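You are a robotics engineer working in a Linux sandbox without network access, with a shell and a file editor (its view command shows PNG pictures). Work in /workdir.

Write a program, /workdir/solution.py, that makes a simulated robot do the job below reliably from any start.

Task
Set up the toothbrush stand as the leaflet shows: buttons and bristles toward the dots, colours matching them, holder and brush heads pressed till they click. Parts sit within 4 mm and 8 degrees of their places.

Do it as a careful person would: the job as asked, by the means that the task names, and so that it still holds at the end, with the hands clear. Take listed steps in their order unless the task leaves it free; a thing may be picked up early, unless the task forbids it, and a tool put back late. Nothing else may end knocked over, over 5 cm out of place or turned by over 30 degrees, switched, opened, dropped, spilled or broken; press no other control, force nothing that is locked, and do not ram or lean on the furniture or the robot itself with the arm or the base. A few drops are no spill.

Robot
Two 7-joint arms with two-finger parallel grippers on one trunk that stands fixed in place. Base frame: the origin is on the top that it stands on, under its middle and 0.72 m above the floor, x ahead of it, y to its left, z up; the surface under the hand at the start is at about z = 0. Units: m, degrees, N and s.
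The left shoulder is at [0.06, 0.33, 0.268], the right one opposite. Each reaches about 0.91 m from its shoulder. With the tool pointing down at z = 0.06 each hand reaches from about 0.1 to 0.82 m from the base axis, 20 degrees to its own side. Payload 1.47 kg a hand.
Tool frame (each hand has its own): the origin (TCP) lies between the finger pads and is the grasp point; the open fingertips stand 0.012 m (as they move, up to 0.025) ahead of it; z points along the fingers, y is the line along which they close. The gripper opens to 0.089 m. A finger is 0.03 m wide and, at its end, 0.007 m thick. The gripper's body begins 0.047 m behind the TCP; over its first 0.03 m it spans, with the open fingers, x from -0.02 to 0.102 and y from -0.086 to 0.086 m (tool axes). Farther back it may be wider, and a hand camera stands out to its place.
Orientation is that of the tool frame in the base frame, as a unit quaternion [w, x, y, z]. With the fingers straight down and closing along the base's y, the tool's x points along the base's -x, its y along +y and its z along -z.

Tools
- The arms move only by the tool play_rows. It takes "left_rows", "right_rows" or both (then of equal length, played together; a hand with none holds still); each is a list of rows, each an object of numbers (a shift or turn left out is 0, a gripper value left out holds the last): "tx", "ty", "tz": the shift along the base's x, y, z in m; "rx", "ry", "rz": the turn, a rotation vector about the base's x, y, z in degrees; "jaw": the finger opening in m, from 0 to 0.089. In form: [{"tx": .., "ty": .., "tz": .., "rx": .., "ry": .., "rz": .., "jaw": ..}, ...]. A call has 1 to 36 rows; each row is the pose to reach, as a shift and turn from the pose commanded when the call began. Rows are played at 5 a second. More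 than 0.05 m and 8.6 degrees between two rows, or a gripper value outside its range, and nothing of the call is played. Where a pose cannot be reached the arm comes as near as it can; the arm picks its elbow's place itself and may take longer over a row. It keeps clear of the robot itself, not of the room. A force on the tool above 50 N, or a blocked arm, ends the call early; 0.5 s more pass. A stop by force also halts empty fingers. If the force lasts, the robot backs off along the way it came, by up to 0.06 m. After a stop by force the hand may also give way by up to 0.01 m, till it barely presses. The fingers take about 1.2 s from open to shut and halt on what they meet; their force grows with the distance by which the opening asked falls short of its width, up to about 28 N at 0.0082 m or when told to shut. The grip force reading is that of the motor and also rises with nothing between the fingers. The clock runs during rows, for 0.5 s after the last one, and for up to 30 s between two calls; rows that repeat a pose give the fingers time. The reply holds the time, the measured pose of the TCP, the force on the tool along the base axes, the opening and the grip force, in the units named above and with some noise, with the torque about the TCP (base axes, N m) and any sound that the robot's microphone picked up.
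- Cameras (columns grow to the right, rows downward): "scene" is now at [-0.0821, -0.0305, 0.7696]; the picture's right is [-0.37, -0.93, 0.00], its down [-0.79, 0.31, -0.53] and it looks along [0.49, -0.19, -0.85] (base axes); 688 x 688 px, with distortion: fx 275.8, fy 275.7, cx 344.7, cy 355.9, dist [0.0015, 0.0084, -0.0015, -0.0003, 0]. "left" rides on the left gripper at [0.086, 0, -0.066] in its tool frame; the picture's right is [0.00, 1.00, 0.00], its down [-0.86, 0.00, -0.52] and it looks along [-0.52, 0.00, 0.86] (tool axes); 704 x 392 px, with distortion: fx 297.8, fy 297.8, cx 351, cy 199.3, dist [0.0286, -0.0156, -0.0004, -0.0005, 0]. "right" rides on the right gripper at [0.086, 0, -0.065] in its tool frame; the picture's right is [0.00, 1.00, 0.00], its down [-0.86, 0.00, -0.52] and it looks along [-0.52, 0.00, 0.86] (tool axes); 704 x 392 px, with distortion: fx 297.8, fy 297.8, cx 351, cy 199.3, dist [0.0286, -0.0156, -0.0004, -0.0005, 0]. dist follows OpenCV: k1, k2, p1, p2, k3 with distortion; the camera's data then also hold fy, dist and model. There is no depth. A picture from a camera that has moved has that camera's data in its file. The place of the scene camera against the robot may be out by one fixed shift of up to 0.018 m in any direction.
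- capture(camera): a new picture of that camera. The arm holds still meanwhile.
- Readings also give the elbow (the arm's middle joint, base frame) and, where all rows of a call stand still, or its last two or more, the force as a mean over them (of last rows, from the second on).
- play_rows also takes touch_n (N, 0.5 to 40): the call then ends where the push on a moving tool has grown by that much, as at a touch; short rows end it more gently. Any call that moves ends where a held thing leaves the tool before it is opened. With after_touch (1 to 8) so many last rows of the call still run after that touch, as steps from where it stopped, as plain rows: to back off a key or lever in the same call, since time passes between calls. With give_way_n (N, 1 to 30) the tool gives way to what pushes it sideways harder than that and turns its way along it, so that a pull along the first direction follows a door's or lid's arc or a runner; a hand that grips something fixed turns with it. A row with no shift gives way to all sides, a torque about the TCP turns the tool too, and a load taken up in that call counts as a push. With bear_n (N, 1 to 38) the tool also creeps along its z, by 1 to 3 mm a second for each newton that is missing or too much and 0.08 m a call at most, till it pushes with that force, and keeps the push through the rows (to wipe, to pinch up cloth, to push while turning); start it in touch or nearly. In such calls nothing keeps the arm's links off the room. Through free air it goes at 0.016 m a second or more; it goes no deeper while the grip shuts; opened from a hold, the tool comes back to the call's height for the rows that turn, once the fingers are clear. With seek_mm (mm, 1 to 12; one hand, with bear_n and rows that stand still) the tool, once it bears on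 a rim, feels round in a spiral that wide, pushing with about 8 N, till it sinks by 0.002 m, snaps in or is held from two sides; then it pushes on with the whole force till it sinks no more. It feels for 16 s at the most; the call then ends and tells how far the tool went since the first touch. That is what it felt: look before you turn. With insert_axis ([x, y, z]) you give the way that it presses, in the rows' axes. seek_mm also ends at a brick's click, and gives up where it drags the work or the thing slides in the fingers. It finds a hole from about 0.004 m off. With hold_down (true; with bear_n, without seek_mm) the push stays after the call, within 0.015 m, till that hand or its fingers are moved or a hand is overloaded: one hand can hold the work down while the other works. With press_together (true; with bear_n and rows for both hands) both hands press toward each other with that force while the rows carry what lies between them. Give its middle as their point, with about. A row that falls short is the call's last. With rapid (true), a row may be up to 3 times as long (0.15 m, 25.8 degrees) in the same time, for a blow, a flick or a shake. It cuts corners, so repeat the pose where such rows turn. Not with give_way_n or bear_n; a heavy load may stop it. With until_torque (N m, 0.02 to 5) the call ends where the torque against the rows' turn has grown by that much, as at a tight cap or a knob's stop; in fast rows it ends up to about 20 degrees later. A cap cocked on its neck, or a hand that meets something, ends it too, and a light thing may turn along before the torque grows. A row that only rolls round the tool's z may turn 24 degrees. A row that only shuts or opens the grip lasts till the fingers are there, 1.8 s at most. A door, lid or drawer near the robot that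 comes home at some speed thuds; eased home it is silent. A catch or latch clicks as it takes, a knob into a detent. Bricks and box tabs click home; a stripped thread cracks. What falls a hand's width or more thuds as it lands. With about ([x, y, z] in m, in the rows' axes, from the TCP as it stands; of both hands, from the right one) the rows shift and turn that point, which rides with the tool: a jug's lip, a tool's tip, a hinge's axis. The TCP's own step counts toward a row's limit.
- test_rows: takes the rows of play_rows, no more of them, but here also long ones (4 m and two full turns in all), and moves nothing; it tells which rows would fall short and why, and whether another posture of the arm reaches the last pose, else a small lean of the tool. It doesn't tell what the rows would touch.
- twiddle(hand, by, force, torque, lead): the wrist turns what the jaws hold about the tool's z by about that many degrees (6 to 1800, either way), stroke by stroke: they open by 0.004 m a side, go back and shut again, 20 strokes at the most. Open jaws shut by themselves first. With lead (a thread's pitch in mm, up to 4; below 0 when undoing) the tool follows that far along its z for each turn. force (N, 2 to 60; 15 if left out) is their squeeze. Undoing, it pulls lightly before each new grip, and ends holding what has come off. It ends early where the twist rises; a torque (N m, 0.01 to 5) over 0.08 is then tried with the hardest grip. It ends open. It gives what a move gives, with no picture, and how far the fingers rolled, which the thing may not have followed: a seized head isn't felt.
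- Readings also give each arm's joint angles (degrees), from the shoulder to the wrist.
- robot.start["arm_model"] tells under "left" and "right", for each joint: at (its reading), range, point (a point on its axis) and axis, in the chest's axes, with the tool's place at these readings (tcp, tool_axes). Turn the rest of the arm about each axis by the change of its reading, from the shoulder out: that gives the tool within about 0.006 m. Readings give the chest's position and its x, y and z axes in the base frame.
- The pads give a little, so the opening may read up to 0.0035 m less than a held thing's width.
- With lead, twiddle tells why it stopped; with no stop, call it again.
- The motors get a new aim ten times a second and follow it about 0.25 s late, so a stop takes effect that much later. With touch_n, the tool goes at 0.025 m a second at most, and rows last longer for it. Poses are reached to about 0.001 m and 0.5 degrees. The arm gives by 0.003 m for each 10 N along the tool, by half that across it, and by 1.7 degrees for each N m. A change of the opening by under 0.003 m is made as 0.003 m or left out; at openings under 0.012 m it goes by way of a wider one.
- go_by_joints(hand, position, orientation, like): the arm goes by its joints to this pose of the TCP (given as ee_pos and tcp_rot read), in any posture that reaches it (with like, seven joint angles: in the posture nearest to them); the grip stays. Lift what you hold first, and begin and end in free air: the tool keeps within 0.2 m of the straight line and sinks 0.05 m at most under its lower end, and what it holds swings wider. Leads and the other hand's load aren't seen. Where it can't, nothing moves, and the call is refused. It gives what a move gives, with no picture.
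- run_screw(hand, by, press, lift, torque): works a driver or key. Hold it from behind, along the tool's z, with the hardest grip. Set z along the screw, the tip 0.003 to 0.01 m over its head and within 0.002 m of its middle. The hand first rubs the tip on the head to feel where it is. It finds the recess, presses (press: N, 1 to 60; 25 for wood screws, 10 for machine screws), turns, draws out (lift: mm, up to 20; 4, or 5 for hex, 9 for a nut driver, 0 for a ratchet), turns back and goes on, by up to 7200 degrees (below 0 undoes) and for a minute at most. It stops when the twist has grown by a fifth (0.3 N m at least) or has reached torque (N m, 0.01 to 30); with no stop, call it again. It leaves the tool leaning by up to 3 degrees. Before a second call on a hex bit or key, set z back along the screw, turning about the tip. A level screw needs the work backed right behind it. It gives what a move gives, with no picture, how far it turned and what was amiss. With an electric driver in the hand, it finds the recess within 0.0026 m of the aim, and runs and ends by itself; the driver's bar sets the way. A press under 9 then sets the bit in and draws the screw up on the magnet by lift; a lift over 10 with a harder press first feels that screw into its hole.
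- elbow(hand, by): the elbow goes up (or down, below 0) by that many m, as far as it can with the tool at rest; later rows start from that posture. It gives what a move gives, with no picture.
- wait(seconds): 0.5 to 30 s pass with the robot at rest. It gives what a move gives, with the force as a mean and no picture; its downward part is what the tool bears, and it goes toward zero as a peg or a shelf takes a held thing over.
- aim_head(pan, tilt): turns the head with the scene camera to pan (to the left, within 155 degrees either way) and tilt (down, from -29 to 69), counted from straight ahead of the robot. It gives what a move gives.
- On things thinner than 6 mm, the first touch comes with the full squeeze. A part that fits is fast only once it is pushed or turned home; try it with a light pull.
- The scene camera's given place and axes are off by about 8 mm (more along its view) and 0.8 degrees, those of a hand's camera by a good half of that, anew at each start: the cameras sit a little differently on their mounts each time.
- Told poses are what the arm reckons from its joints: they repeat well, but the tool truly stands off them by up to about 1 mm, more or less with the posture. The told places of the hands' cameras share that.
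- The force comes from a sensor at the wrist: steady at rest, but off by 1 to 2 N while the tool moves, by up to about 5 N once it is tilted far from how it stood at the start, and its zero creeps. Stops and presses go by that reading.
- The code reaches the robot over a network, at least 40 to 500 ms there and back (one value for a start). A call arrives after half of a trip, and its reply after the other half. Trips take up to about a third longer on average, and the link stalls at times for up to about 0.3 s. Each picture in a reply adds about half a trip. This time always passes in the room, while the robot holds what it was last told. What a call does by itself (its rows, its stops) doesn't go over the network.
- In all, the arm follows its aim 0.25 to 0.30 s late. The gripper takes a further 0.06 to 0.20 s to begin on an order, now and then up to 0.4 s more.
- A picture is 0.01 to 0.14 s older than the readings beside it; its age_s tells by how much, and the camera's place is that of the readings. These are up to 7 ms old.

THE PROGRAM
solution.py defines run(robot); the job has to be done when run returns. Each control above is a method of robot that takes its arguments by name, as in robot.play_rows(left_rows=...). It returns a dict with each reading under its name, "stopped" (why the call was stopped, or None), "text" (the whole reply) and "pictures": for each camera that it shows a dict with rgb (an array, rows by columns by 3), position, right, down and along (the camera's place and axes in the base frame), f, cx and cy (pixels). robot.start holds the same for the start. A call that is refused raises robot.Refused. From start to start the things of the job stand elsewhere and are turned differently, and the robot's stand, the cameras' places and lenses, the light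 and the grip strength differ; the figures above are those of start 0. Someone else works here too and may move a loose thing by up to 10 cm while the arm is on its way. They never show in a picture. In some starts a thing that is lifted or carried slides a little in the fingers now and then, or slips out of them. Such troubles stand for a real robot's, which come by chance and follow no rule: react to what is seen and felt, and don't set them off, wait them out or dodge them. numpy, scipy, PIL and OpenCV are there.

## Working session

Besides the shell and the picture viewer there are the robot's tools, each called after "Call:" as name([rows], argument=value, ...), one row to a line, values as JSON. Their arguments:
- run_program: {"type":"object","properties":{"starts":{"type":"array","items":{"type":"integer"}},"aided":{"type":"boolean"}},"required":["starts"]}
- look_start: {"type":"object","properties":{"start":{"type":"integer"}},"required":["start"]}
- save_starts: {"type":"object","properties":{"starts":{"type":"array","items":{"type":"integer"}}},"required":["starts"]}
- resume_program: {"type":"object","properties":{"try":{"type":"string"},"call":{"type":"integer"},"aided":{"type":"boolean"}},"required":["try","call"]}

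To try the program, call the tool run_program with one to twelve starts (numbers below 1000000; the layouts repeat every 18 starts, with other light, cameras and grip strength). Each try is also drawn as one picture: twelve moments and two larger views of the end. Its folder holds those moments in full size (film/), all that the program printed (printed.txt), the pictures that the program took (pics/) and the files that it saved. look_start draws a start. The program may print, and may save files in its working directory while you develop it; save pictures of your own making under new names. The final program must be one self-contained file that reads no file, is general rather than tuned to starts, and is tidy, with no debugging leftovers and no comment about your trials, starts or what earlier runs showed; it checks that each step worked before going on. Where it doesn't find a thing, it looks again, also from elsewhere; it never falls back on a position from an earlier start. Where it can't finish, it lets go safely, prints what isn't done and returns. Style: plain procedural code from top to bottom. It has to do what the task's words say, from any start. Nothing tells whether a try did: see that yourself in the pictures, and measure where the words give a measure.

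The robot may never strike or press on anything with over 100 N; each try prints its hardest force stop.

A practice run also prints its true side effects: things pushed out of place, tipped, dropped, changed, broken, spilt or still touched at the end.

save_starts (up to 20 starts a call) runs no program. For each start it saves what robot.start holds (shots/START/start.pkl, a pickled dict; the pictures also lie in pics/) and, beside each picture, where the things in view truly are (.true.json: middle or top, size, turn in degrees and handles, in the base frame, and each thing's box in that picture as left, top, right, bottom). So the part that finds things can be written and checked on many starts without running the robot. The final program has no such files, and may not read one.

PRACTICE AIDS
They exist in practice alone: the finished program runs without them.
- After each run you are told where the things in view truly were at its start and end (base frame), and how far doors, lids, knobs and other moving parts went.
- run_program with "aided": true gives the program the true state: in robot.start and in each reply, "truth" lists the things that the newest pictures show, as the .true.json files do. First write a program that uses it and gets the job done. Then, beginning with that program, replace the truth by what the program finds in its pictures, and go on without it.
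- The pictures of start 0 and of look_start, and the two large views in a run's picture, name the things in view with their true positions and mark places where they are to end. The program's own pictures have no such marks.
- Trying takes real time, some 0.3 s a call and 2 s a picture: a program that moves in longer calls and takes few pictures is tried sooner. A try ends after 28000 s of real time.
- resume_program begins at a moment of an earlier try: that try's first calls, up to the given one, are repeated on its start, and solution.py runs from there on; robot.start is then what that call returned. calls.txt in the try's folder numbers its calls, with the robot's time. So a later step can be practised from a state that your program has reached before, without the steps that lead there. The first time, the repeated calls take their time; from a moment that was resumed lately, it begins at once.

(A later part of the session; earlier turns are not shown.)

```bash
cd /workdir; cat src/a_head.py src/b_shapes.py
```

```text
"""Sets up the toothbrush stand: holder, tube, timer, tumbler, handles, rings, heads, covers.

Lengths are in metres (shapes are written in millimetres), angles in degrees.
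A pose is a pair (position, rotation matrix) in the robot's base frame.
"""
from itertools import islice

import cv2
import numpy as np
from scipy.spatial import ConvexHull, cKDTree
from scipy.spatial.transform import Rotation


class Record:
    """A bundle of named values."""

    def __init__(self, **values):
        self.__dict__.update(values)


class Trouble(Exception):
    """A step did not work out."""


HANDS = ("left", "right")
state = Record()

# ---------------------------------------------------------------- geometry

UP = np.array([0.0, 0.0, 1.0])
LEVEL = np.eye(3)
STANDING = (np.zeros(3), LEVEL)


def turn(axis, degrees):
    return Rotation.from_euler(axis, degrees, degrees=True).as_matrix()


def mm(*values):
    return np.array(values, float) / 1000


def put(pose, points):
    """Points given in the frame of a pose, in the frame that the pose is given in."""
    return points @ pose[1].T + pose[0]


def chain(a, b):
    return put(a, b[0]), a[1] @ b[1]


def invert(pose):
    return -pose[1].T @ pose[0], pose[1].T


def shifted(pose, shift):
    return pose[0] + shift, pose[1]


def nudged(pose, step):
    """The pose after a shift and a turn (radians) that are given in its own axes."""
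    return chain(pose, (step[:3], Rotation.from_rotvec(step[3:]).as_matrix()))


def angle_between(a, b):
    return np.degrees(Rotation.from_matrix(a @ b.T).magnitude())


def heading(vector):
    return np.degrees(np.arctan2(vector[1], vector[0]))


def levelled(pose):
    """The nearest pose that stands flat on the table."""
    return pose[0] * [1, 1, 0], turn("z", heading(pose[1][:, 0]))


def distance(a, b):
    return float(np.linalg.norm(a - b))

# ---------------------------------------------------------------- the things and their shapes

def rounded(z, a, b, r, x=0, y=0, bulge=1):
    """A level outline from its height, half width, half depth, corner radius and middle, in mm."""
    rise = np.sin(np.radians(np.linspace(0, 90, 7))) ** (1 / bulge)
    u, v = a - min(r, a) * (1 - rise[::-1]), b - min(r, b) * (1 - rise)
    return np.c_[np.r_[u, -u[::-1], -u, u[::-1]] + x, np.r_[v, v[::-1], -v, -v[::-1]] + y, np.full(28, z)] / 1000


def solid(colours, *sections):
    """A convex piece that is spanned by level outlines."""
    points = np.vstack([rounded(*section) for section in sections])
    planes = np.unique(ConvexHull(points).equations.round(6), axis=0)
    return Record(colours=colours, points=points, planes=planes, facing=None)


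def round_solid(colours, *sections):
    """A turned piece from heights and radii."""
    return solid(colours, *[(z, r, r, r) for z, r in sections])


def mark(colours, section, facing=LEVEL):
    """A flat patch, or the mouth of a hole, that shows from one side only."""
    return Record(colours=colours, points=rounded(*section) @ facing.T, facing=facing[:, 2])


def disc(colours, z, r, x=0, y=0):
    return mark(colours, (z, r, r, r, x, y))


def solids(shape):
    return [piece for piece in shape if piece.facing is None]


def outside_by(piece, points):
    """About how far points lie outside of a piece; negative within it."""
    return (points @ piece.planes[:, :3].T + piece.planes[:, 3]).max(-1)


def corners(thing):
    return np.vstack([piece.points for piece in solids(thing.shape)])


DOTS = {"blue": -87, "red": -29, "yellow": 29, "purple": 87}        # each dot's place along the row

SHAPES = {
    "base": [solid("white", (0, 125, 66, 12.8), (26, 125, 66, 12.8)),
             disc("hollow", 26, 25.6, -78, 31), mark("hollow", (26, 53, 23.5, 4.8, 50, 31))]
    + [mark("hollow", (26, 15, 12.5, 8.3, x, -28)) for x in DOTS.values()]
    + [disc(colour, 26, 6.3, x, -53) for colour, x in DOTS.items()],
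    "leaflet": [solid("white", (0, 210, 1, 0, 0, -95), (267, 210, 1, 0, 0, 51)),
                solid("", (3, 205, 90, 0), (255, 205, 1, 0, 0, 51))],
    "post": [round_solid("", (0, 52), (75, 52)), solid("", (60, 95, 32, 9, -50), (105, 95, 32, 9, -50)),
             solid("", (105, 35, 25, 9, -45), (700, 40, 25, 9, -70))],
    "pedestal": [round_solid("", (0, 64), (12, 64)), round_solid("", (12, 58), (330, 58)),
                 solid("", (10, 30, 30, 9, -70), (60, 30, 30, 9, -70))],
    "hand": [solid("", (-320, 70, 70, 30), (-100, 95, 75, 30, 30), (-44, 80, 90, 30, 45), (30, 25, 65, 9))],
    "rack": [solid("wood", (0, 104.4, 49.5, 1), (8, 104.4, 49.5, 1))],
    "holder": [solid("green", (0, 52.5, 23, 6), (36, 52.5, 23, 6)),
               disc("hollow", 36, 15.2, -22), disc("hollow", 36, 12.1, 28)],
    "tube": [round_solid("teal", (0, 13.9), (21.9, 14.2)),
             solid("white", (21.9, 13.3, 14.3, 99), (39.6, 14.3, 12.5, 99)),
             solid("teal", (39.6, 14.3, 12.5, 99), (61, 16, 10.1, 99), (84.6, 18, 6.1, 99)),
             solid("white", (84.6, 18, 6.1, 99), (112.3, 20.6, 0.7, 99))],
    "timer": [round_solid("orange", (0, 11.3), (11.8, 11.3)), round_solid("", (11.8, 8), (63.2, 8)),
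              round_solid("orange", (63.2, 11.3), (74, 11.3), (75, 10.3))],
    "tumbler": [round_solid("green", (0, 24.3), (74.8, 29.1)), disc("hollow", 74.8, 26)],
    "handle": [solid("white", *[(z, 14.6 * size, 12.1 * size, 99, 0, 0, 1.5)
                                for z, size in ((0, 0.86), (3.5, 1), (76, 1), (101, 0.93), (115, 0.735))]),
               round_solid("any", (115, 2.1), (139.3, 2.1), (140, 1.4)),
               mark("hollow", (12, 6.5, 27, 0, 0, 57), turn("x", 90))],
    "head": [round_solid("white", (0, 7.45), (14.8, 6.55), (38, 3.35)), round_solid("white", (38, 3.35), (47.5, 2.7)),
             solid("white", (47.5, 5.4, 2.1, 1.2, 0, 1.7), (67, 5.4, 2.1, 1.2, 0, 1.7), (68, 4.6, 1.3, 0.8, 0, 1.7)),
             solid("teal blue white", (49.2, 4.2, 5.2, 0.5, 0, -5.6), (64.9, 4.2, 5.2, 0.5, 0, -5.6))],
}
for hue in DOTS:
    SHAPES[hue + " ring"] = [round_solid(hue, (0, 9.1), (8.1, 9.1)), disc("hollow", 8.1, 3.3)]
    SHAPES[hue + " cover"] = [solid(hue, (0, 8.2, 10.05, 3), (24.5, 8.2, 10.05, 3), (25.4, 7.3, 9.2, 3)),
                              mark("hollow", (0, 7, 8.8, 2), turn("x", 180))]


def new_thing(name, pose):
    return Record(name=name, kind=name.split()[-1], shape=SHAPES[name], pose=pose, host=None, tried=[])


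def named(name):
    return [thing for thing in state.things if thing.name == name]


def loose(name):
    return [thing for thing in named(name) if thing.host is None]


def middle(thing):
    return put(thing.pose, (corners(thing).min(0) + corners(thing).max(0)) / 2)


def resting(name, side):
    """How a thing comes to lie, centred on the origin, when it falls on one of its sides."""
    points = corners(new_thing(name, STANDING))
    centre = (points.min(0) + points.max(0)) / 2
    leans = [turn("y", lean) @ side for lean in np.arange(-12, 12.1, 0.5)]
    axes = min(leans, key=lambda axes: -((points - centre) @ axes[2]).min())
    return -axes @ centre - UP * ((points - centre) @ axes[2]).min(), axes


def on_side(*rolls):
    return [turn("y", 90) @ turn("z", roll) for roll in rolls]


UPSIDE_DOWN = [turn("y", 180)]
SIDES = {"holder": on_side(90, 270) + UPSIDE_DOWN, "tube": on_side(90), "timer": on_side(0),
         "tumbler": on_side(0) + UPSIDE_DOWN, "handle": on_side(0, 90, 180, 270), "head": on_side(0, 180, 270),
         "ring": on_side(0), "cover": on_side(0, 90) + UPSIDE_DOWN}


def fallen_poses(name):
    return [resting(name, side) for side in SIDES.get(name.split()[-1], [])]


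def box_corners(low, high):
    return np.array([[x, y, z] for x in (low[0], high[0]) for y in (low[1], high[1]) for z in (low[2], high[2])])


def fingertip(opening):
    """How far the fingertips stand ahead of the TCP: the fingers ride on a linkage."""
    return np.sqrt(0.055 ** 2 - (opening / 2 - 0.009) ** 2) - 0.030


def finger_boxes(opening):
    """Boxes (low corner, high corner) in the tool frame round both fingers and their links."""
    tip, pad = fingertip(opening), opening / 2
    boxes = []
    for half, outer, start, end in mm((15.5, 7, 17, 0), (15.5, 12.5, 40, 17), (17, 21, 50, 38), (17, 42, 75, 50)):
        boxes.append((np.array([-half, pad, tip - start]), np.array([half, pad + outer, tip - end])))
        boxes.append((np.array([-half, -pad - outer, tip - start]), np.array([half, -pad, tip - end])))
    return boxes
```

```bash
cd /workdir; cat src/c_vision.py
```

```text
# ---------------------------------------------------------------- pictures and colours

CAMERA_AXES = np.array([[0, 1, 0], [-0.8556, 0, -0.5176], [-0.5176, 0, 0.8556]]).T
CAMERA = (mm(86.5, 0, -66.7), Rotation.from_matrix(CAMERA_AXES).as_matrix())
TABLE_SHADE = np.array([0.39, 0.48, 0.61])      # the table top's colour against white

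# Each colour is a stretch in the plane (log red/green, log blue/yellow) of a white-balanced picture.
HUES = {
    "white": ((0.01, -0.03), (-0.03, 0.05)), "table": ((-0.14, 0.20), (-0.22, 0.31)),
    "blue": ((-0.25, 0.47), (-0.60, 0.85)), "teal": ((-0.58, 0.36), (-1.20, 0.62)),
    "green": ((-0.24, 0.08), (-0.42, 0.13)), "purple": ((0.10, 0.30), (0.30, 0.45)),
    "red": ((0.42, -0.12), (1.30, -0.55)), "orange": ((0.38, -0.52), (0.60, -1.15)),
    "yellow": ((0.07, -0.58), (0.12, -1.20)), "wood": ((0.08, -0.19), (0.14, -0.38)),
}


def hue_tables():
    """For each colour, how much of each place in the colour plane belongs to it."""
    grid = np.stack(np.meshgrid(*[np.linspace(-1.6, 1.6, 256)] * 2, indexing="ij"), -1)
    gaps = []
    for start, end in np.array(list(HUES.values())):
        along = np.clip((grid - start) @ (end - start) / np.sum((end - start) ** 2), 0, 1)
        gaps.append(np.linalg.norm(grid - start - along[..., None] * (end - start), axis=-1))
    weights = np.exp(-(np.array(gaps) - np.min(gaps, 0)) / 0.03)
    return dict(zip(HUES, (weights / weights.sum(0)).astype(np.float32)))


HUE_TABLES = hue_tables()


def table_colour(rgb):
    pixels = rgb[::4, ::4].reshape(-1, 3).astype(float)
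    red, green, blue = pixels.T
    bluish = (blue > 1.1 * red) & (blue > 0.98 * green) & (green > red) & (green > 50) & (green < 160)
    return np.median(pixels[bluish], 0) if bluish.mean() > 0.1 else None


def likeness(view, pixels, colours):
    """How far (0 to 1) each pixel has one of these colours."""
    level = np.log((pixels + np.float32(8)) / (state.white[view.hand] + 8))
    red, green, blue = level[..., 0], level[..., 1], level[..., 2]
    light = (red + green + blue) / 3
    if colours == "black":
        return np.clip((-1.05 - light) / 0.25, 0, 1)
    cell = [np.clip((v + 1.6) * 80, 0, 255).astype(np.intp) for v in (red - green, blue - (red + green) / 2)]
    total = 0
    for name in colours.split():
        darkest = {"white": -1.35, "wood": -1.1, "table": -1.1}.get(name, -2.4)
        total = total + HUE_TABLES[name][cell[0], cell[1]] * np.clip((light - darkest) / 0.2 + 1, 0, 1)
    return total


def camera_pose(view):
    return chain(view.tool, state.mount[view.hand])


def project(view, points):
    """Pixel places of points; those behind the camera land far outside of the picture."""
    local = put(invert(camera_pose(view)), points)
    depth = np.maximum(local[..., 2], 1e-3)
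    x, y = np.clip(local[..., 0] / depth, -1.7, 1.7), np.clip(local[..., 1] / depth, -1.2, 1.2)
    k1, k2, p1, p2 = view.dist[:4]
    r2 = x * x + y * y
    grow = 1 + r2 * (k1 + k2 * r2)
    u = view.cx + view.fx * (x * grow + 2 * p1 * x * y + p2 * (r2 + 2 * x * x))
    v = view.cy + view.fy * (y * grow + p1 * (r2 + 2 * y * y) + 2 * p2 * x * y)
    return np.stack([u, v], -1)


def sample(image, places):
    places = places.astype(np.float32)
    return cv2.remap(image, places[..., 0], places[..., 1], cv2.INTER_LINEAR)


def new_view(hand, picture, position, opening):
    """A picture with the tool's pose and a mask of the pixels that the fingers leave free."""
    axes = np.array([picture["right"], picture["down"], picture["along"]]).T
    view = Record(
        hand=hand, rgb=np.ascontiguousarray(picture["rgb"]), opening=opening,
        tool=(np.array(position), Rotation.from_matrix(axes @ CAMERA[1].T).as_matrix()),
        fx=picture["f"], fy=picture["fy"], cx=picture["cx"], cy=picture["cy"], dist=picture["dist"])
    table = table_colour(view.rgb)
    if table is not None and len(state.tables[hand]) < 12:
        state.tables[hand].append(table)
        state.white[hand] = (np.median(state.tables[hand], 0) / TABLE_SHADE).astype(np.float32)
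    mask_fingers(view)
    return view


def mask_fingers(view):
    view.free = np.zeros(view.rgb.shape[:2], np.uint8)
    view.free[3:-3, 3:-3] = 1
    for low, high in finger_boxes(view.opening):
        outline = cv2.convexHull(np.round(project(view, put(view.tool, box_corners(low, high)))).astype(np.int32))
        cv2.fillConvexPoly(view.free, outline, 0)
    view.free = cv2.erode(view.free, np.ones((5, 5), np.uint8))


# ---------------------------------------------------------------- fitting shapes to pictures

def behind(piece, eye, points):
    """Which of these points a piece hides from the eye."""
    start = piece.planes[:, :3] @ eye + piece.planes[:, 3] + 3e-4
    rate = (points - eye) @ piece.planes[:, :3].T + 1e-12
    crossing = -start / rate
    return np.where(rate < 0, crossing, 0).max(1) < np.where(rate > 0, crossing, 1).min(1, initial=1)


def in_the_way(view, thing):
    """The other things that may hide some of this one."""
    eye = camera_pose(view)[0]

    def cone(other):
        rays = put(other.pose, corners(other)[::3]) - eye
        rays /= np.linalg.norm(rays, axis=1, keepdims=True)
        axis = rays.mean(0) / np.linalg.norm(rays.mean(0))
        return axis, np.arccos(min((rays @ axis).min(), 1))

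    axis, spread = cone(thing)
    near = []
    for other in state.things:
        other_axis, other_spread = cone(other)
        if other is not thing and np.arccos(min(axis @ other_axis, 1)) < spread + other_spread:
            near.append(other)
    return near


def in_sight(view, thing, points):
    """Which of these points on a thing neither the fingers nor other things hide."""
    eye, shown = camera_pose(view)[0], sample(view.free, project(view, points)[None])[0] > 0
    for other in in_the_way(view, thing):
        for piece in solids(other.shape):
            shown &= ~behind(piece, put(invert(other.pose), eye), put(invert(other.pose), points))
    return shown


def outlines(view, thing, others):
    """For each piece of a thing: the points of its outline that the camera sees, with their outward directions."""
    eye = camera_pose(view)[0]
    for piece in thing.shape:
        sight = put(invert(thing.pose), eye) - piece.points[0]
        if not piece.colours or piece.facing is not None and sight @ piece.facing < 0.2 * np.linalg.norm(sight):
            continue
        points = put(thing.pose, piece.points)
        places = project(view, points).astype(np.float32)
        order = cv2.convexHull(places, returnPoints=False)[:, 0]
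        sides = np.roll(places[order], -1, 0) - places[order]
        lengths = np.linalg.norm(sides, axis=1) + 1e-6
        ends = np.cumsum(lengths)
        count = int(np.clip(ends[-1] / 2.5, 8, 110))
        at = (np.arange(count) + 0.5) * ends[-1] / count
        side = np.searchsorted(ends, at)
        back = ((ends[side] - at) / lengths[side])[:, None]
        rim = back * points[order[side]] + (1 - back) * points[order[(side + 1) % len(order)]]
        spots = project(view, rim)
        shown = sample(view.free, spots[None])[0] > 0
        for other in [thing] + others:
            frame = invert(other.pose)
            for cover in solids(other.shape):
                if shown.any() and not (cover is piece and other is thing):
                    shown[shown] = ~behind(cover, put(frame, eye), put(frame, rim[shown]))
        if shown.any():
            yield piece, rim[shown], spots[shown], (sides[:, ::-1] * [1, -1] / lengths[:, None])[side[shown]]


def find_edges(view, piece, spots, normals, reach):
    """How far (pixels) along each normal the piece's edge lies in the picture, and how clear that edge is."""
    steps = np.arange(-reach - 8, reach + 3.01, 0.5)
    line = spots[:, None] + steps[:, None] * normals[:, None]
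    beside = 0.8 * normals[:, None, ::-1] * [1, -1]
    profile = sum(sample(view.rgb, line + k * beside).astype(np.float32) for k in (-1, 0, 1)) / 3

    def at(values, pixels=0):
        return values[:, 16 + int(2 * pixels):len(steps) - 6 + int(2 * pixels)]

    change = (at(profile, 0.5) - at(profile, -0.5)) * (200 / state.white[view.hand])
    slope, trust = np.linalg.norm(change, axis=-1), 0.6
    if piece.colours == "hollow":
        slope, trust = np.maximum(change.sum(-1), 0) / 3 ** 0.5, 1 - likeness(view, at(profile, 1), "black")
    elif piece.colours != "any":
        like = likeness(view, profile, piece.colours)
        inside = np.max([(at(like, -2) + at(like, -3)) / 2, 0.7 * at(like, -5), 0.5 * at(like, -8)], 0)
        trust = inside * (1 - 0.4 * (at(like, 2) + at(like, 3)))
    offsets = at(steps[None])[0]
    peak = np.zeros_like(slope, bool)
    peak[:, 1:-1] = (slope[:, 1:-1] >= slope[:, :-2]) & (slope[:, 1:-1] > slope[:, 2:])
    clear = np.minimum(slope / 12, 3) ** 0.7 * trust * peak * (slope > 3) * (sample(view.free, at(line)) > 0)
    best = np.clip(np.argmax(clear * np.exp(-0.5 * (offsets / reach) ** 2), 1), 1, len(offsets) - 2)
    rows = np.arange(len(spots))
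    before, top, after = (slope[rows, best + k] for k in (-1, 0, 1))
    fine = np.clip((before - after) / (2 * (before - 2 * top + after) - 1e-6), -0.5, 0.5)
    return offsets[best] + 0.5 * fine, np.clip(clear[rows, best] / 0.5 - 0.2, 0, 1)


def measure(view, thing, others, reach):
    """Outline points, how their pixels move outward per metre, the misses (pixels) and their weights."""
    found = [(rim, spots, normals, *find_edges(view, piece, spots, normals, reach))
             for piece, rim, spots, normals in outlines(view, thing, others)]
    if not found:
        return np.zeros((0, 3)), np.zeros((0, 3)), np.zeros(0), np.zeros(0)
    rim, spots, normals, miss, weight = map(np.concatenate, zip(*found))
    moved = project(view, rim[:, None] + 1e-4 * LEVEL) - spots[:, None]
    return rim, np.einsum("nij,nj->ni", moved, normals) / 1e-4, miss, weight


def lever(pose, points, rates):
    """How the outline's pixels move with a shift and a turn of the pose in its own axes."""
    return np.hstack([rates @ pose[1], np.cross(points - pose[0], rates) @ pose[1]])


def robust_step(rates, miss, weight, slack, pull, scale):
    """Least squares that discounts stray edges; each unknown is drawn toward pull, to within its slack."""
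    step = np.zeros(len(slack))
    for loose in (4, 2, 1, 1, 1):
        share = weight / (1 + ((miss - rates @ step) / (scale * loose)) ** 2) ** 2
        step = np.linalg.solve(rates.T * share @ rates + np.diag(slack ** -2.0), rates.T * share @ miss + pull / slack ** 2)
    return step


def riders(thing):
    """The parts that have been set on a thing, and those on them."""
    return [found for part in state.things if part.host is thing for found in [part] + riders(part)]


def place(thing, pose):
    """Gives a thing a new pose; what has been set on it goes along."""
    change = chain(pose, invert(thing.pose))
    for member in [thing] + riders(thing):
        position, axes = chain(change, member.pose)
        member.pose = position, Rotation.from_matrix(axes).as_matrix()


def fit(views, thing, slack, reaches=(6, 3, 2), axes=None):
    """Moves a thing, with its riders, till the outline meets the pictures; gives the share of it that does.

    slack: by how much it may give, as a shift (mm) and a turn (degrees) along the axes (its own, if none).
    """
    slack = np.r_[mm(*slack[:3]), np.radians(slack[3:])] + 1e-7
    sights = [(view, member, in_the_way(view, member)) for view in views for member in [thing] + riders(thing)]
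    gone, support = np.zeros(6), 0.0
    for reach in reaches:
        found = [measure(*sight, reach) for sight in sights]
        if sum(len(rim) for rim, *_ in found) < 8:
            return 0.0
        points, rates, miss, weight = map(np.concatenate, zip(*found))
        frame = thing.pose if axes is None else (thing.pose[0], axes)
        rates = lever(frame, points, rates)
        step = robust_step(rates, miss, weight, slack, -gone, reach / 2.5)
        place(thing, chain(nudged(frame, step), chain(invert(frame), thing.pose)))
        gone = gone + step
        support = float(np.mean(weight * (np.abs(miss - rates @ step) < 1)))
    return support


def refit(views, thing, slack, least, shifts=()):
    """Brings a thing's pose up to date, if the pictures show at least this share of its outline near there."""
    before, trials = thing.pose, []
    for shift, reaches in [(0, (3, 2, 2))] + [(shift, (9, 5, 3, 2)) for shift in shifts]:
        place(thing, shifted(before, shift))
        trials.append((fit(views, thing, slack, reaches, LEVEL) - 0.03 * len(reaches[3:]), thing.pose))
        if trials[-1][0] > 0.85:
            break
    support, pose = max(trials, key=lambda trial: trial[0])
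    place(thing, pose if support > least else before)
    return support > least


def share_in_view(view, thing):
    return sample(view.free, project(view, put(thing.pose, corners(thing)))[None]).mean()


def best_views(views, thing, count):
    """The views that show most of the thing from nearest by."""
    worth = [share_in_view(view, thing) ** 2 / distance(view.tool[0], thing.pose[0]) for view in views]
    return [views[k] for k in np.argsort(worth)[::-1][:count] if worth[k] > 0.1]


def calibrate(views, things, reaches):
    """Finds how the cameras truly sit on the hands, together with the poses of these things."""
    slack = np.r_[np.tile([0.005] * 3 + [0.01] * 3, 2), np.tile([0.01, 0.01, 1e-7, 1e-7, 1e-7, 0.1], len(things))]
    for reach in reaches:
        rows = []
        for view in views:
            for k, thing in enumerate(things):
                points, rates, miss, weight = measure(view, thing, in_the_way(view, thing), reach)
                block = np.zeros((len(miss), 2 + len(things), 6))
                block[:, HANDS.index(view.hand)] = -lever(camera_pose(view), points, rates)
                block[:, 2 + k] = lever(thing.pose, points, rates)
                rows.append((block.reshape(len(miss), len(slack)), miss, weight))
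        steps = robust_step(*map(np.concatenate, zip(*rows)), slack, 0 * slack, reach / 2.5).reshape(-1, 6)
        for hand, step in zip(HANDS, steps):
            state.mount[hand] = nudged(state.mount[hand], step)
        for thing, step in zip(things, steps[2:]):
            thing.pose = nudged(thing.pose, step)
    for view in views:
        mask_fingers(view)


# ---------------------------------------------------------------- searching the table

TRIAL_TURNS = {"base": [0, 180], "holder": [0, 180], "handle": range(0, 360, 60), "head": range(0, 360, 90),
               "tube": [0, 60, 120], "cover": [0, 60, 120]}


def colour_map(views, colours, points):
    """How well the views agree that there is something of these colours at each point."""
    if colours == "no table":
        return np.clip(1 - 6 * colour_map(views, "table", points), 0, 1)
    total, weights = 0, 1.5
    for view in views:
        places = project(view, points)
        weight = sample(view.free, places) / np.sum((points - view.tool[0]) ** 2, -1).clip(0.04)
        total = total + weight * likeness(view, sample(view.rgb, places), colours)
        weights = weights + weight
    return (total / weights).astype(np.float32)


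def level_grid(centre, radius, cell, z):
    steps = np.arange(-int(radius / cell), int(radius / cell) + 1) * cell
    x, y = np.meshgrid(centre[0] + steps, centre[1] + steps, indexing="ij")
    return np.dstack([x, y, np.full_like(x, z)]).astype(np.float32)


def likely_spots(views, thing, rest, centre, radius, count):
    """Where, and turned how, a thing that rests like this matches the colours in the views best."""
    size = np.linalg.norm(put(rest, corners(thing))[:, :2], axis=1).max()
    cell = np.clip(size / 20, 0.0025, 0.008)
    yaws = np.arange(0, 360, 10 if size > 0.04 else 45)
    scores = layers = 0
    for piece in solids(thing.shape):
        low, high = np.sort(put(rest, piece.points)[:, 2])[[0, -1]]
        for z in np.linspace(low, high, 2 * int((high - low) / 0.04) + 3)[1::2] if piece.colours not in ("", "any") else []:
            stencil = put(invert(rest), level_grid((0, 0), size + 5 * cell, cell, z))
            inside = outside_by(piece, stencil) < cell / 2
            gap = np.min([outside_by(other, stencil) for other in solids(thing.shape)], 0)
            around = (gap > 1.5 * cell) & (gap < 4.5 * cell)
            kernel = (inside / inside.sum() - around / around.sum()).astype(np.float32)
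            seen = colour_map(views, piece.colours, level_grid(centre, radius, cell, z))
            layers += 1
            turns = [cv2.getRotationMatrix2D([len(kernel) // 2] * 2, float(yaw), 1) for yaw in yaws]
            scores = scores + np.array([cv2.filter2D(seen, -1, cv2.warpAffine(kernel, t, kernel.shape)) for t in turns])
    best, grid = scores.max(0), level_grid(centre, radius, cell, 0).astype(float)
    for _ in range(count):
        i, j = np.unravel_index(best.argmax(), best.shape)
        yield (grid[i, j], turn("z", yaws[scores[:, i, j].argmax()])), best[i, j] / layers
        best[np.linalg.norm(grid - grid[i, j], axis=-1) < max(0.015, size / 2)] = -9


def overlaps(thing):
    middles = put(thing.pose, np.array([piece.points.mean(0) for piece in solids(thing.shape)]))
    return any(outside_by(piece, put(invert(other.pose), middles)).min() < 0.001
               for other in state.things if other is not thing for piece in solids(other.shape))


def search(views, name, rest, centre, radius, count):
    """Things of this name that the views may show resting like this near a place."""
    found = []
    turns = TRIAL_TURNS.get(name.split()[-1], [0]) if abs(rest[1][2, 2]) > 0.9 else [0, 180]
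    for spot, match in likely_spots(views, new_thing(name, rest), rest, centre, radius, count):
        trials = []
        for yaw in turns if match > 0.1 else []:
            thing = new_thing(name, chain((spot[0], turn("z", yaw) @ spot[1]), rest))
            near = best_views(views, thing, 5)
            if near and not overlaps(thing):
                fit(near[:3], thing, (10, 10, 0, 0, 0, 30), (8, 5, 3), LEVEL)
                thing.support = fit(near, thing, (5, 5, 0, 0, 0, 20), (3, 2), LEVEL)
                trials.append(thing)
        if trials:
            found.append(max(trials, key=lambda thing: thing.support))
            found[-1].match = match
    return found
```

```bash
cd /workdir; cat src/d_motion.py
```

```text
# ---------------------------------------------------------------- moving the arms

SIDE = {"left": 1, "right": -1}
SHOULDER = {hand: np.array([0.06, 0.33 * SIDE[hand], 0.268]) for hand in HANDS}
WIDE = 0.089
WRIST = 0.25            # from the TCP back to the wrist
REACH = 0.705           # from the shoulder to the wrist
UPPER_ARM, FOREARM, WRIST_LINK = 0.298, 0.351, 0.076


def other_hand(hand):
    return HANDS[1 - HANDS.index(hand)]


def hands_in_order():
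    return [state.main, other_hand(state.main)]


def tool(yaw, tilt=0):
    """Fingers down and leaning by tilt toward yaw; the camera is on the other side."""
    return turn("z", yaw) @ turn("y", -tilt) @ np.diag([-1.0, 1.0, -1.0])


def reading(hand):
    w, x, y, z = state.reply[hand + "_tcp_rot"]
    return np.array(state.reply[hand + "_ee_pos"]), Rotation.from_quat([x, y, z, w]).as_matrix()


def opening(hand):
    return state.reply[hand + "_opening"]


def joints(hand):
    return list(state.reply[hand + "_joint angles"])


def wrist_offset(hand, pose):
    return pose[0] - WRIST * pose[1][:, 2] - SHOULDER[hand]


def to_polar(hand, pose):
    """The wrist's radius and bearing from the shoulder, and the hand's twist against that bearing."""
    wrist = wrist_offset(hand, pose)
    return np.array([np.hypot(*wrist[:2]), heading(wrist), (heading(pose[1][:, 1]) - 90 - heading(wrist)) % 360])


def from_polar(hand, radius, bearing, twist, z, tilt=0):
    return np.r_[SHOULDER[hand][:2] + radius * turn("z", bearing)[:2, 0], z], tool(bearing + twist, tilt)


def station(hand, radius, outward, twist, z, tilt=0):
    """A polar pose that is mirrored for the two hands."""
    return from_polar(hand, radius, SIDE[hand] * outward, SIDE[hand] * twist, z, tilt)


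def drawn_in(hand, pose):
    """The pose, brought nearer to the shoulder if the arm is too short for it."""
    wrist = wrist_offset(hand, pose)
    share = np.sqrt(REACH ** 2 - wrist[2] ** 2) / np.hypot(*wrist[:2])
    return shifted(pose, np.r_[wrist[:2], 0] * min(share - 1, 0))


def line(start, goal, step=0.045):
    """Poses along the straight way to a goal, at most a row apart."""
    shift, spin = goal[0] - start[0], Rotation.from_matrix(goal[1] @ start[1].T).as_rotvec()
    count = int(max(np.linalg.norm(shift) / step, np.degrees(np.linalg.norm(spin)) / 8.3)) + 1
    return [(start[0] + shift * k / count, Rotation.from_rotvec(spin * k / count).as_matrix() @ start[1])
            for k in range(1, count + 1)]


def rows_for(hand, poses, jaw, longest_turn):
    """Rows for the poses, up to the one that is turned farther than this from the hand's aim."""
    position, axes = state.aim[hand]
    rows, spin = [], np.zeros(3)
    for p, r in poses[:36]:
        short = Rotation.from_matrix(r @ axes.T).as_rotvec(degrees=True)
        spin = min(short, short * (1 - 360 / (np.linalg.norm(short) + 1e-9)), key=lambda way: distance(way, spin))
        if np.linalg.norm(spin) > longest_turn:
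            break
        rows.append(dict(zip(("tx", "ty", "tz", "rx", "ry", "rz"), np.r_[p - position, spin].tolist())))
    return rows if jaw is None else [dict(row, jaw=float(np.clip(jaw, 0, WIDE))) for row in rows]


def reachable(hand, poses, jaw):
    """Asks the robot whether the arm can go through these poses."""
    try:
        return "fall short" not in state.robot.test_rows(**{hand + "_rows": rows_for(hand, poses, jaw, 290)})["text"]
    except state.robot.Refused:
        return False


def arrive(hand, reply, goal):
    """Takes note of the reply to a move; gives whether the hand got to its goal."""
    state.reply = reply
    state.heard += str(reply.get("heard", ""))
    position, axes = reading(hand)
    kept_axes = angle_between(axes, goal[1]) < 1.5
    there = not reply["stopped"] and kept_axes and distance(position, goal[0]) < 0.004
    state.aim[hand] = goal[0] if there else position, goal[1] if kept_axes else axes
    return there


def play(hand, poses, jaw=None, **options):
    """Plays one row for each pose; gives whether the hand arrived."""
    while poses:
        rows = rows_for(hand, poses, jaw, 170)
        if not arrive(hand, state.robot.play_rows(**{hand + "_rows": rows}, **options), poses[len(rows) - 1]):
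            return False
        poses = poses[len(rows):]
    return True


def move(hand, goal, step=0.045, **options):
    """Goes straight to a pose, by step a row, and comes to rest there."""
    return play(hand, line(state.aim[hand], goal, step) + [goal] * 2, **options)


def rise(hand, height, step=0.01):
    return move(hand, drawn_in(hand, shifted(state.aim[hand], UP * height)), step)


def set_jaw(hand, width):
    play(hand, [state.aim[hand]] * 2, width)


def right_elbow(hand):
    """Rows let the elbow drift sideways; this brings it back to the top while the hand stays where it is."""
    pose, like = state.aim[hand], joints(hand)
    if abs(like[2]) > 7:
        like[0], like[2], like[4] = -SIDE[hand] * float(to_polar(hand, pose)[1]), 0, 0
        x, y, z, w = Rotation.from_matrix(pose[1]).as_quat().tolist()
        try:
            reply = state.robot.go_by_joints(hand=hand, position=pose[0].tolist(), orientation=[w, x, y, z], like=like)
        except state.robot.Refused:
            reply = state.robot.elbow(hand=hand, by=0.2)
        arrive(hand, reply, pose)


def look(hand):
    picture = state.robot.capture(camera=hand)["pictures"][hand]
    return new_view(hand, picture, reading(hand)[0], opening(hand))


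# ---------------------------------------------------------------- keeping clear

def surface(shape):
    """Points all over the outside of a shape."""
    found = []
    for piece in solids(shape):
        size = np.ptp(piece.points, axis=0).max()
        step = np.clip(size / 35, 0.003, 0.012)
        shares = np.linspace(0, 1, int(size / step) + 2)
        weights = np.array([(a, b, 1 - a - b) for a in shares for b in shares if a + b < 1.001])
        points = (weights @ piece.points[ConvexHull(piece.points).simplices]).reshape(-1, 3)
        found.append(points[np.unique((points / step).round() @ [1, 1e3, 1e6], return_index=True)[1]])
    return np.vstack(found)


SURFACES = {name: surface(shape) for name, shape in SHAPES.items()}
SURFACES["leaflet"] *= [1.03, 1.08, 1.03]
BODY_BOXES = [(mm(-24, -56, -80), mm(24, 56, -47)), (mm(-42, -56, -170), mm(42, 56, -80)),
              (mm(66, -24, -100), mm(115, 24, -44)), (mm(30, -18, -145), mm(100, 18, -80)),
              (mm(-60, -60, -320), mm(60, 60, -170))]
HAND_CORNERS = np.vstack([box_corners(*box) for box in BODY_BOXES + finger_boxes(WIDE)])


def obstacles(leave_out=None):
    return np.vstack([put(thing.pose, SURFACES[thing.name]) for thing in state.things if thing is not leave_out])


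def hand_bulk(*openings):
    """A bulk is a list of frames in the tool's frame, each with its boxes."""
    return [(STANDING, np.array(BODY_BOXES + [box for width in openings for box in finger_boxes(width)]))]


def load_bulk(part, grip):
    return [(grip, np.array([(piece.points.min(0), piece.points.max(0)) for piece in solids(part.shape)]))]


def clearance(points, pose, bulk):
    """The least distance (up to 5 cm) between the points and a bulk that rides with a pose."""
    least = 0.05
    for frame, boxes in bulk:
        local = put(invert(chain(pose, frame)), points)
        local = local[np.all((local > boxes.min((0, 1)) - least) & (local < boxes.max((0, 1)) + least), 1), None]
        gaps = np.maximum(np.maximum(boxes[:, 0] - local, local - boxes[:, 1]), 0)
        least = float(np.sqrt(np.sum(gaps ** 2, -1).min(initial=least ** 2)))
    return least


def lowest(pose, boxes):
    return pose[0][2] + (np.array(boxes) * pose[1][2]).min(1).sum(1).min()


def height_of(pose, bulk):
    return min(lowest(chain(pose, frame), boxes) for frame, boxes in bulk)


def arm_line(hand, pose):
    """Points along the upper arm and the forearm while the elbow stands up; the elbow is the fourth."""
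    wrist = wrist_offset(hand, pose)
    outward = np.r_[wrist[:2], 0] / np.hypot(*wrist[:2])
    inward = pose[1][2, 2] * outward - (pose[1][:, 2] @ outward) * UP
    end = wrist + WRIST_LINK * inward / np.linalg.norm(inward)
    span = np.linalg.norm(end)
    slope = np.arctan2(end[2], end @ outward)
    slope += np.arccos(np.clip((UPPER_ARM ** 2 + span ** 2 - FOREARM ** 2) / (2 * UPPER_ARM * span), -1, 1))
    elbow = UPPER_ARM * (np.cos(slope) * outward + np.sin(slope) * UP)
    return SHOULDER[hand] + np.vstack([np.linspace(0.4 * elbow, elbow, 4), np.linspace(elbow, end, 8)[1:]])


def arm_room(hand, pose):
    """The room that the arm has to spare toward the wall and the leaflet."""
    if state.wall is None:
        return 0.05
    arm, leaflet, (normal, offset) = arm_line(hand, pose), named("leaflet")[0], state.wall
    sideways = abs(np.sin(np.radians(heading(arm[-1] - SHOULDER[hand]) - heading(normal))))
    farthest = max(arm[3] @ normal + 0.06 + 0.1 * sideways, arm[-1] @ normal + 0.08, (put(pose, HAND_CORNERS) @ normal).max())
    return min(offset - 0.015 - farthest, outside_by(leaflet.shape[1], put(invert(leaflet.pose), arm)).min() - 0.07)


def routes(hand, start, goal, bulk, leave_out, twist=180):
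    """Free ways up, round the shoulder and down again, the lowest first; twist tells how the wrist is wound."""
    points = np.vstack([obstacles(leave_out), put(reading(other_hand(hand)), SURFACES["hand"])])

    def room(pose):
        return min(clearance(points, pose, bulk), arm_room(hand, pose), height_of(pose, bulk))

    def climb(pose, level, least):
        for lift in (0.04, 1):
            top = drawn_in(hand, shifted(pose, UP * min(lift, level[0][2] - pose[0][2])))
            if (all(room(between) >= least for between in line(pose, top, 0.02))
                    and all(room(between) > 0.012 for between in line(top, level, 0.02))):
                return [pose, top, level]
        return None

    ends, heights = np.array([to_polar(hand, start), to_polar(hand, goal)]), np.array([start[0][2], goal[0][2]])
    ends[0, 2] += 360 * round((twist - ends[0, 2]) / 360)
    floor = max(heights.min(), (0.05 if leave_out else 0.16) - height_of((np.zeros(3), tool(0)), bulk))
    for z in np.arange(floor, max(floor, 0.45) + 0.03, 0.04) if room(goal) >= 0.001 else []:
        for near, far in ((0.28, 0.7), (0.28, 0.3), (0.2, 0.2)):
            a, b = np.c_[np.clip(ends, (near, -170, 15), (far, 170, 345)), np.maximum(heights, z)]
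            length = np.linalg.norm([b[0] - a[0], np.radians(b[1] - a[1]) * max(a[0], b[0]), b[3] - a[3]])
            count = int(max(length / 0.045, abs(sum(b[1:3] - a[1:3])) / 8.2)) + 2
            arc = [drawn_in(hand, from_polar(hand, *key)) for key in np.linspace(a, b, count)]
            up = all(room(pose) > 0.025 for pose in arc) and climb(start, arc[0], min(room(start), 0))
            down = up and climb(goal, arc[-1], 0.001)
            if down:
                yield Record(up=up, arc=arc[1:], down=down[::-1], swing=abs(b[1] - a[1]),
                             outline=up[1:] + arc[1:-1:count // 9 + 1] + down[::-1])
                break


def free_way(hand, goal, jaw, further=()):
    """A route from where the hand is that the robot says it can follow, and on through further poses."""
    bulk = hand_bulk(opening(hand), jaw or opening(hand)) + (load_bulk(state.held, state.grip) if state.held else [])
    ways = routes(hand, state.aim[hand], goal, bulk, state.held, 180 + SIDE[hand] * joints(hand)[6])
    return next((way for way in islice(ways, 3) if reachable(hand, [*way.outline, *further], jaw)), None)


def travel(hand, goal, jaw=None):
    """Takes the hand, and what it holds, to a pose by a free way."""
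    way = free_way(hand, goal, jaw)
    if way is None:
        raise Trouble("there is no free way for the %s hand" % hand)
    length = len(way.arc) // int(way.swing / 40 + 1) + 1
    legs = [way.arc[k:k + length] for k in range(0, len(way.arc), length)] + [way.down[1:] + [goal] * 2]
    legs[0] = way.up[1:2] + way.up[1:] + legs[0]
    for leg in legs:
        play(hand, [pose for a, b in zip([state.aim[hand]] + leg, leg + leg[-1:]) for pose in line(a, b, 0.049)], jaw)
        if leg is not legs[-1] and not state.reply["stopped"]:
            right_elbow(hand)
        if state.reply["stopped"] or distance(reading(hand)[0], leg[-1][0]) > 0.01:
            raise Trouble("the %s hand was stopped on its way" % hand)


def park(hand):
    """Takes an arm up and out of the other's way: the main one out along the wall, the other one drawn in."""
    goals = [station(hand, 0.25, -10, 180, 0.42)]
    if state.wall and hand == state.main:
        goals.insert(0, station(hand, 0.5, (SIDE[hand] * heading(state.wall[0])) % 180 - 90, 180, 0.42))
    elif state.wall:
        goals.insert(0, station(hand, 0.2, 5, 320, 0.45))
    for goal in goals:
        if distance(state.aim[hand][0], goal[0]) < 0.01:
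            return
        if free_way(hand, goal, None):
            return travel(hand, goal)
    raise Trouble("the %s arm can't get out of the way" % hand)


def use(hand):
    """Clears the field for one hand."""
    park(other_hand(hand))
    state.hand = hand
```

```bash
cd /workdir; cat src/e_find.py
```

```text
# ---------------------------------------------------------------- finding the things

FOUND = 0.45            # the share of its outline that a thing has to show
WANTED = {"rack": 1, "holder": 1, "tumbler": 1, "tube": 1, "timer": 1, "handle": 4, "head": 4,
          **{colour + kind: 1 for colour in DOTS for kind in (" cover", " ring")}}
TABLE_DEPTH = 0.83
TABLE_GRID = level_grid((0.3, 0), 0.9, 0.015, 0)
MAIN_STATIONS = [(0.40, 25, -25, 0.34, -15), (0.50, 0, -25, 0.34, -15), (0.40, -35, -25, 0.34, -15),
                 (0.38, -65, -60, 0.34, -15), (0.38, -60, -150, 0.34, -15), (0.45, -25, -180, 0.34, -15),
                 (0.55, 5, -180, 0.34, -10), (0.45, 30, -200, 0.34, -10)]
OTHER_STATIONS = [(0.42, -65, -100, 0.36, -10), (0.45, -70, -30, 0.36, -10), (0.36, -60, -25, 0.36, 0)]
SPARE_STATIONS = [(0.35, 75, -30, 0.34, -10), (0.62, 45, -30, 0.32, -10), (0.64, 20, -90, 0.36, -10),
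                  (0.62, -15, -90, 0.40, -15), (0.55, -40, -270, 0.38, -15), (0.33, 20, -180, 0.30, -10),
                  (0.22, -80, -60, 0.34, -10)]


def view_pose(point, yaw, tilt, gap):
    """The tool's pose from which its camera has a point in clear view below the fingers."""
    axes = tool(yaw, tilt)
    return point - axes @ (gap * turn("y", -10) @ CAMERA[1][:, 2] + CAMERA[0]), axes


def views_from(hand, poses, most=99):
    """Pictures from those of the poses that the hand can get to."""
    use(hand)
    views = []
    for pose in poses:
        try:
            if len(views) < most:
                travel(hand, pose, WIDE)
                views.append(look(hand))
        except Trouble:
            continue
    return views


def views_round(point, most=3):
    """Pictures of a place from several sides, taken with the hand that is better placed for it."""
    views = []
    for hand in sorted(HANDS, key=lambda hand: abs(distance(point, SHOULDER[hand]) - 0.45) - 0.25 * (hand == state.main)):
        bearing = heading(point - SHOULDER[hand])
        poses = [view_pose(point, bearing + SIDE[hand] * twist, -15, 0.35) for twist in (290, 200, 110, 30, 155, 245)]
        if len(views) < 2:
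            views += views_from(hand, [drawn_in(hand, pose) for pose in poses], most - len(views))
    return views


def table_views(hand, stations, higher=0):
    return views_from(hand, [shifted(station(hand, *key), UP * higher) for key in stations])


def table_middle():
    return np.array([0.3, 0.2 * SIDE[state.main], 0])


def find_base(views):
    """Finds the base, as it shows to cameras whose true seats are not known yet."""
    trials = []
    for pose, _ in likely_spots(views, new_thing("base", STANDING), STANDING, table_middle(), 0.75, 3):
        for yaw in (0, 180):
            base = new_thing("base", (pose[0], turn("z", yaw) @ pose[1]))
            for view in best_views(views, base, 2):
                trials.append((fit([view], base, (20, 20, 10, 1, 1, 10), (16, 10, 6, 3, 2)), base.pose))
    support, pose = max(trials, key=lambda trial: trial[0], default=(0, None))
    if support > 0.7:
        state.things.append(new_thing("base", levelled(pose)))
        calibrate(views, named("base"), (14, 10, 6, 3, 2))


def find_leaflet(views):
    """The leaflet stands on a patch of its size where no view shows the table, with table beside it."""
    patch = Record(shape=[solid("no table", (0, 210, 96, 0), (2, 210, 96, 0))])
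    flanks = np.array([[mm(-240, -50, 0), mm(240, -50, 0)]])
    trials = []
    for pose, _ in likely_spots(views, patch, STANDING, table_middle(), 0.75, 5):
        for yaw in (0, 180):
            leaflet = new_thing("leaflet", (pose[0], turn("z", yaw) @ pose[1]))
            support = fit(best_views(views, leaflet, 8), leaflet, (20, 20, 0, 0, 0, 10), (16, 10, 6, 3))
            if support > 0.35 and colour_map(views, "table", put(leaflet.pose, flanks)).max() > 0.15:
                trials.append((support, leaflet))
    if trials:
        state.things.append(max(trials, key=lambda trial: trial[0])[1])


def find_wall(views):
    """The wall runs behind the leaflet, a table's depth from the front edge: gives its normal and its offset."""
    table = (colour_map(views, "table", TABLE_GRID) > 0.5).astype(np.uint8)
    spots = TABLE_GRID[cv2.morphologyEx(table, cv2.MORPH_OPEN, np.ones((5, 5), np.uint8)) > 0]
    position, axes = named("leaflet")[0].pose
    normals = [axes @ turn("z", yaw)[:, 1] for yaw in range(-25, 26)]
    normal = max(normals, key=lambda normal: np.sum(spots @ normal < (spots @ normal).min() + 0.04))
    offset = (spots @ normal).min() + TABLE_DEPTH
    return normal, float(np.clip(offset, position @ normal + 0.1, position @ normal + 0.4))


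def missing():
    return [name for name, count in WANTED.items() if len(named(name)) < count]


def places_for(name, centre, radius, fallen):
    """The ways in which a thing may rest, each with the middle and the radius of where it may."""
    floors = [(0, centre, radius)]
    if name.split()[-1] in ("ring", "head") or fallen:
        floors += [(corners(thing)[:, 2].max(), thing.pose[0], 0.13) for thing in named("rack") + named("base") * fallen]
    rests = [STANDING] + fallen_poses(name) * fallen
    return [(shifted(rest, UP * z), middle_at, within) for rest in rests for z, middle_at, within in floors]


def find_things(views, centre, radius, fallen):
    """Adds those of the missing things that the views show to the known ones, the surest first."""
    for name in missing():
        count = WANTED[name] - len(named(name)) + 3
        found = [thing for where in places_for(name, centre, radius, fallen) for thing in search(views, name, *where, count)]
        for thing in sorted(found, key=lambda thing: -thing.support ** 2 * thing.match):
            if name in missing() and thing.support > FOUND and thing.match > 0.25 and not overlaps(thing):
                state.things.append(thing)


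def square_heads():
    """The heads stand in a row along one side of their rack, with the bristles toward its middle."""
    for rack in named("rack"):
        for head in named("head"):
            x, y, z = put(invert(rack.pose), head.pose[0])
            if abs(x) < 0.095 and abs(abs(y) - 0.03) < 0.004 and abs(z - 0.008) < 0.003 and head.pose[1][2, 2] > 0.99:
                head.pose = head.pose[0], rack.pose[1] @ turn("z", 0 if y > 0 else 180)


def face_handles(views):
    """Turns round each loose handle whose dark button panel shows on its back rather than on its front."""
    for handle in loose("handle"):
        votes = 0
        for view, side in [(view, side) for view in views for side in (1, -1)]:
            eye = camera_pose(view)[0]
            points = put(handle.pose, np.array([mm(x, 12.1 * side, z) for z in (58, 64, 80, 92) for x in (-3, 3)]))
            facing = side * handle.pose[1][:, 1] @ (eye - points[2]) / distance(eye, points[2])
            if facing > 0.15 and in_sight(view, handle, points).all():
                light = sample(view.rgb, project(view, points)[None])[0].sum(1) + 1.0
                votes += side * facing * np.clip(np.log(light[:6].mean() / light[6:].mean() / 0.68), -0.3, 0.3)
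        if votes < 0:
            handle.pose = chain(handle.pose, (np.zeros(3), turn("z", 180)))


def plain_views(views, thing, share):
    """The best of the views that have this share of a thing in plain sight."""
    points = put(thing.pose, corners(thing))
    return [view for view in best_views(views, thing, 6) if in_sight(view, thing, points).mean() > share][:3]


def review(views):
    """Forgets the loose things that the views don't show where they were."""
    for thing in [thing for name in WANTED for thing in loose(name)]:
        near = plain_views(views, thing, 0.7)
        if len(near) > 1 and not refit(near, thing, (2, 2, 0, 0, 0, 1), 0.3):
            state.things.remove(thing)


def follow_base(views):
    """Brings the base's pose up to date, with all that is on it, also where it has been moved."""
    base = named("base")[0]
    near = best_views(views, base, 3)
    if not near or refit(near, base, (2, 2, 0, 0, 0, 1), FOUND):
        return
    views, before, trials = views + views_round(base.pose[0]), base.pose, []
    for spot, _ in list(likely_spots(views, base, STANDING, before[0], 0.25, 4)):
        for yaw in (0, 180):
            place(base, (spot[0], turn("z", yaw) @ spot[1]))
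            trials.append((fit(best_views(views, base, 3), base, (20, 20, 0, 0, 0, 10), (16, 10, 6, 3, 2)), base.pose))
    support, pose = max(trials, key=lambda trial: trial[0])
    place(base, pose if support > FOUND else before)


def account_for_things(views, point):
    """Checks the things against views of a place, and looks over the table for as long as any is missing."""
    review(views)
    find_things(views, point, 0.3, True)
    for hand, stations in ((state.main, MAIN_STATIONS), (other_hand(state.main), OTHER_STATIONS), (state.main, SPARE_STATIONS)):
        if missing():
            views = views + table_views(hand, stations)
            review(views)
            find_things(views, table_middle(), 0.75, True)
    square_heads()
    face_handles(views)
    state.bare |= colour_map(views, "table", TABLE_GRID) > 0.7


def look_again(point):
    views = views_round(point * [1, 1, 0])
    follow_base(views)
    account_for_things(views, point)


def survey():
    """Looks over the table with both hands and finds everything on it."""
    views = []
    for higher in (0, 0.08):
        if not named("leaflet"):
            views += table_views(state.main, MAIN_STATIONS, higher)
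        if not named("base"):
            find_base(views)
        if named("base") and not named("leaflet"):
            find_leaflet(views)
    if not named("leaflet"):
        raise Trouble("the base and its leaflet are not to be seen")
    state.wall = find_wall(views)
    views += table_views(other_hand(state.main), OTHER_STATIONS) + views_round(named("base")[0].pose[0], 4)
    calibrate(views, named("base"), (14, 10, 6, 3, 2))
    find_things(views, table_middle(), 0.75, False)
    calibrate(views, [thing for thing in state.things if thing.kind in ("base", "rack", "holder", "handle")], (3, 2))
    account_for_things(views, table_middle())
```

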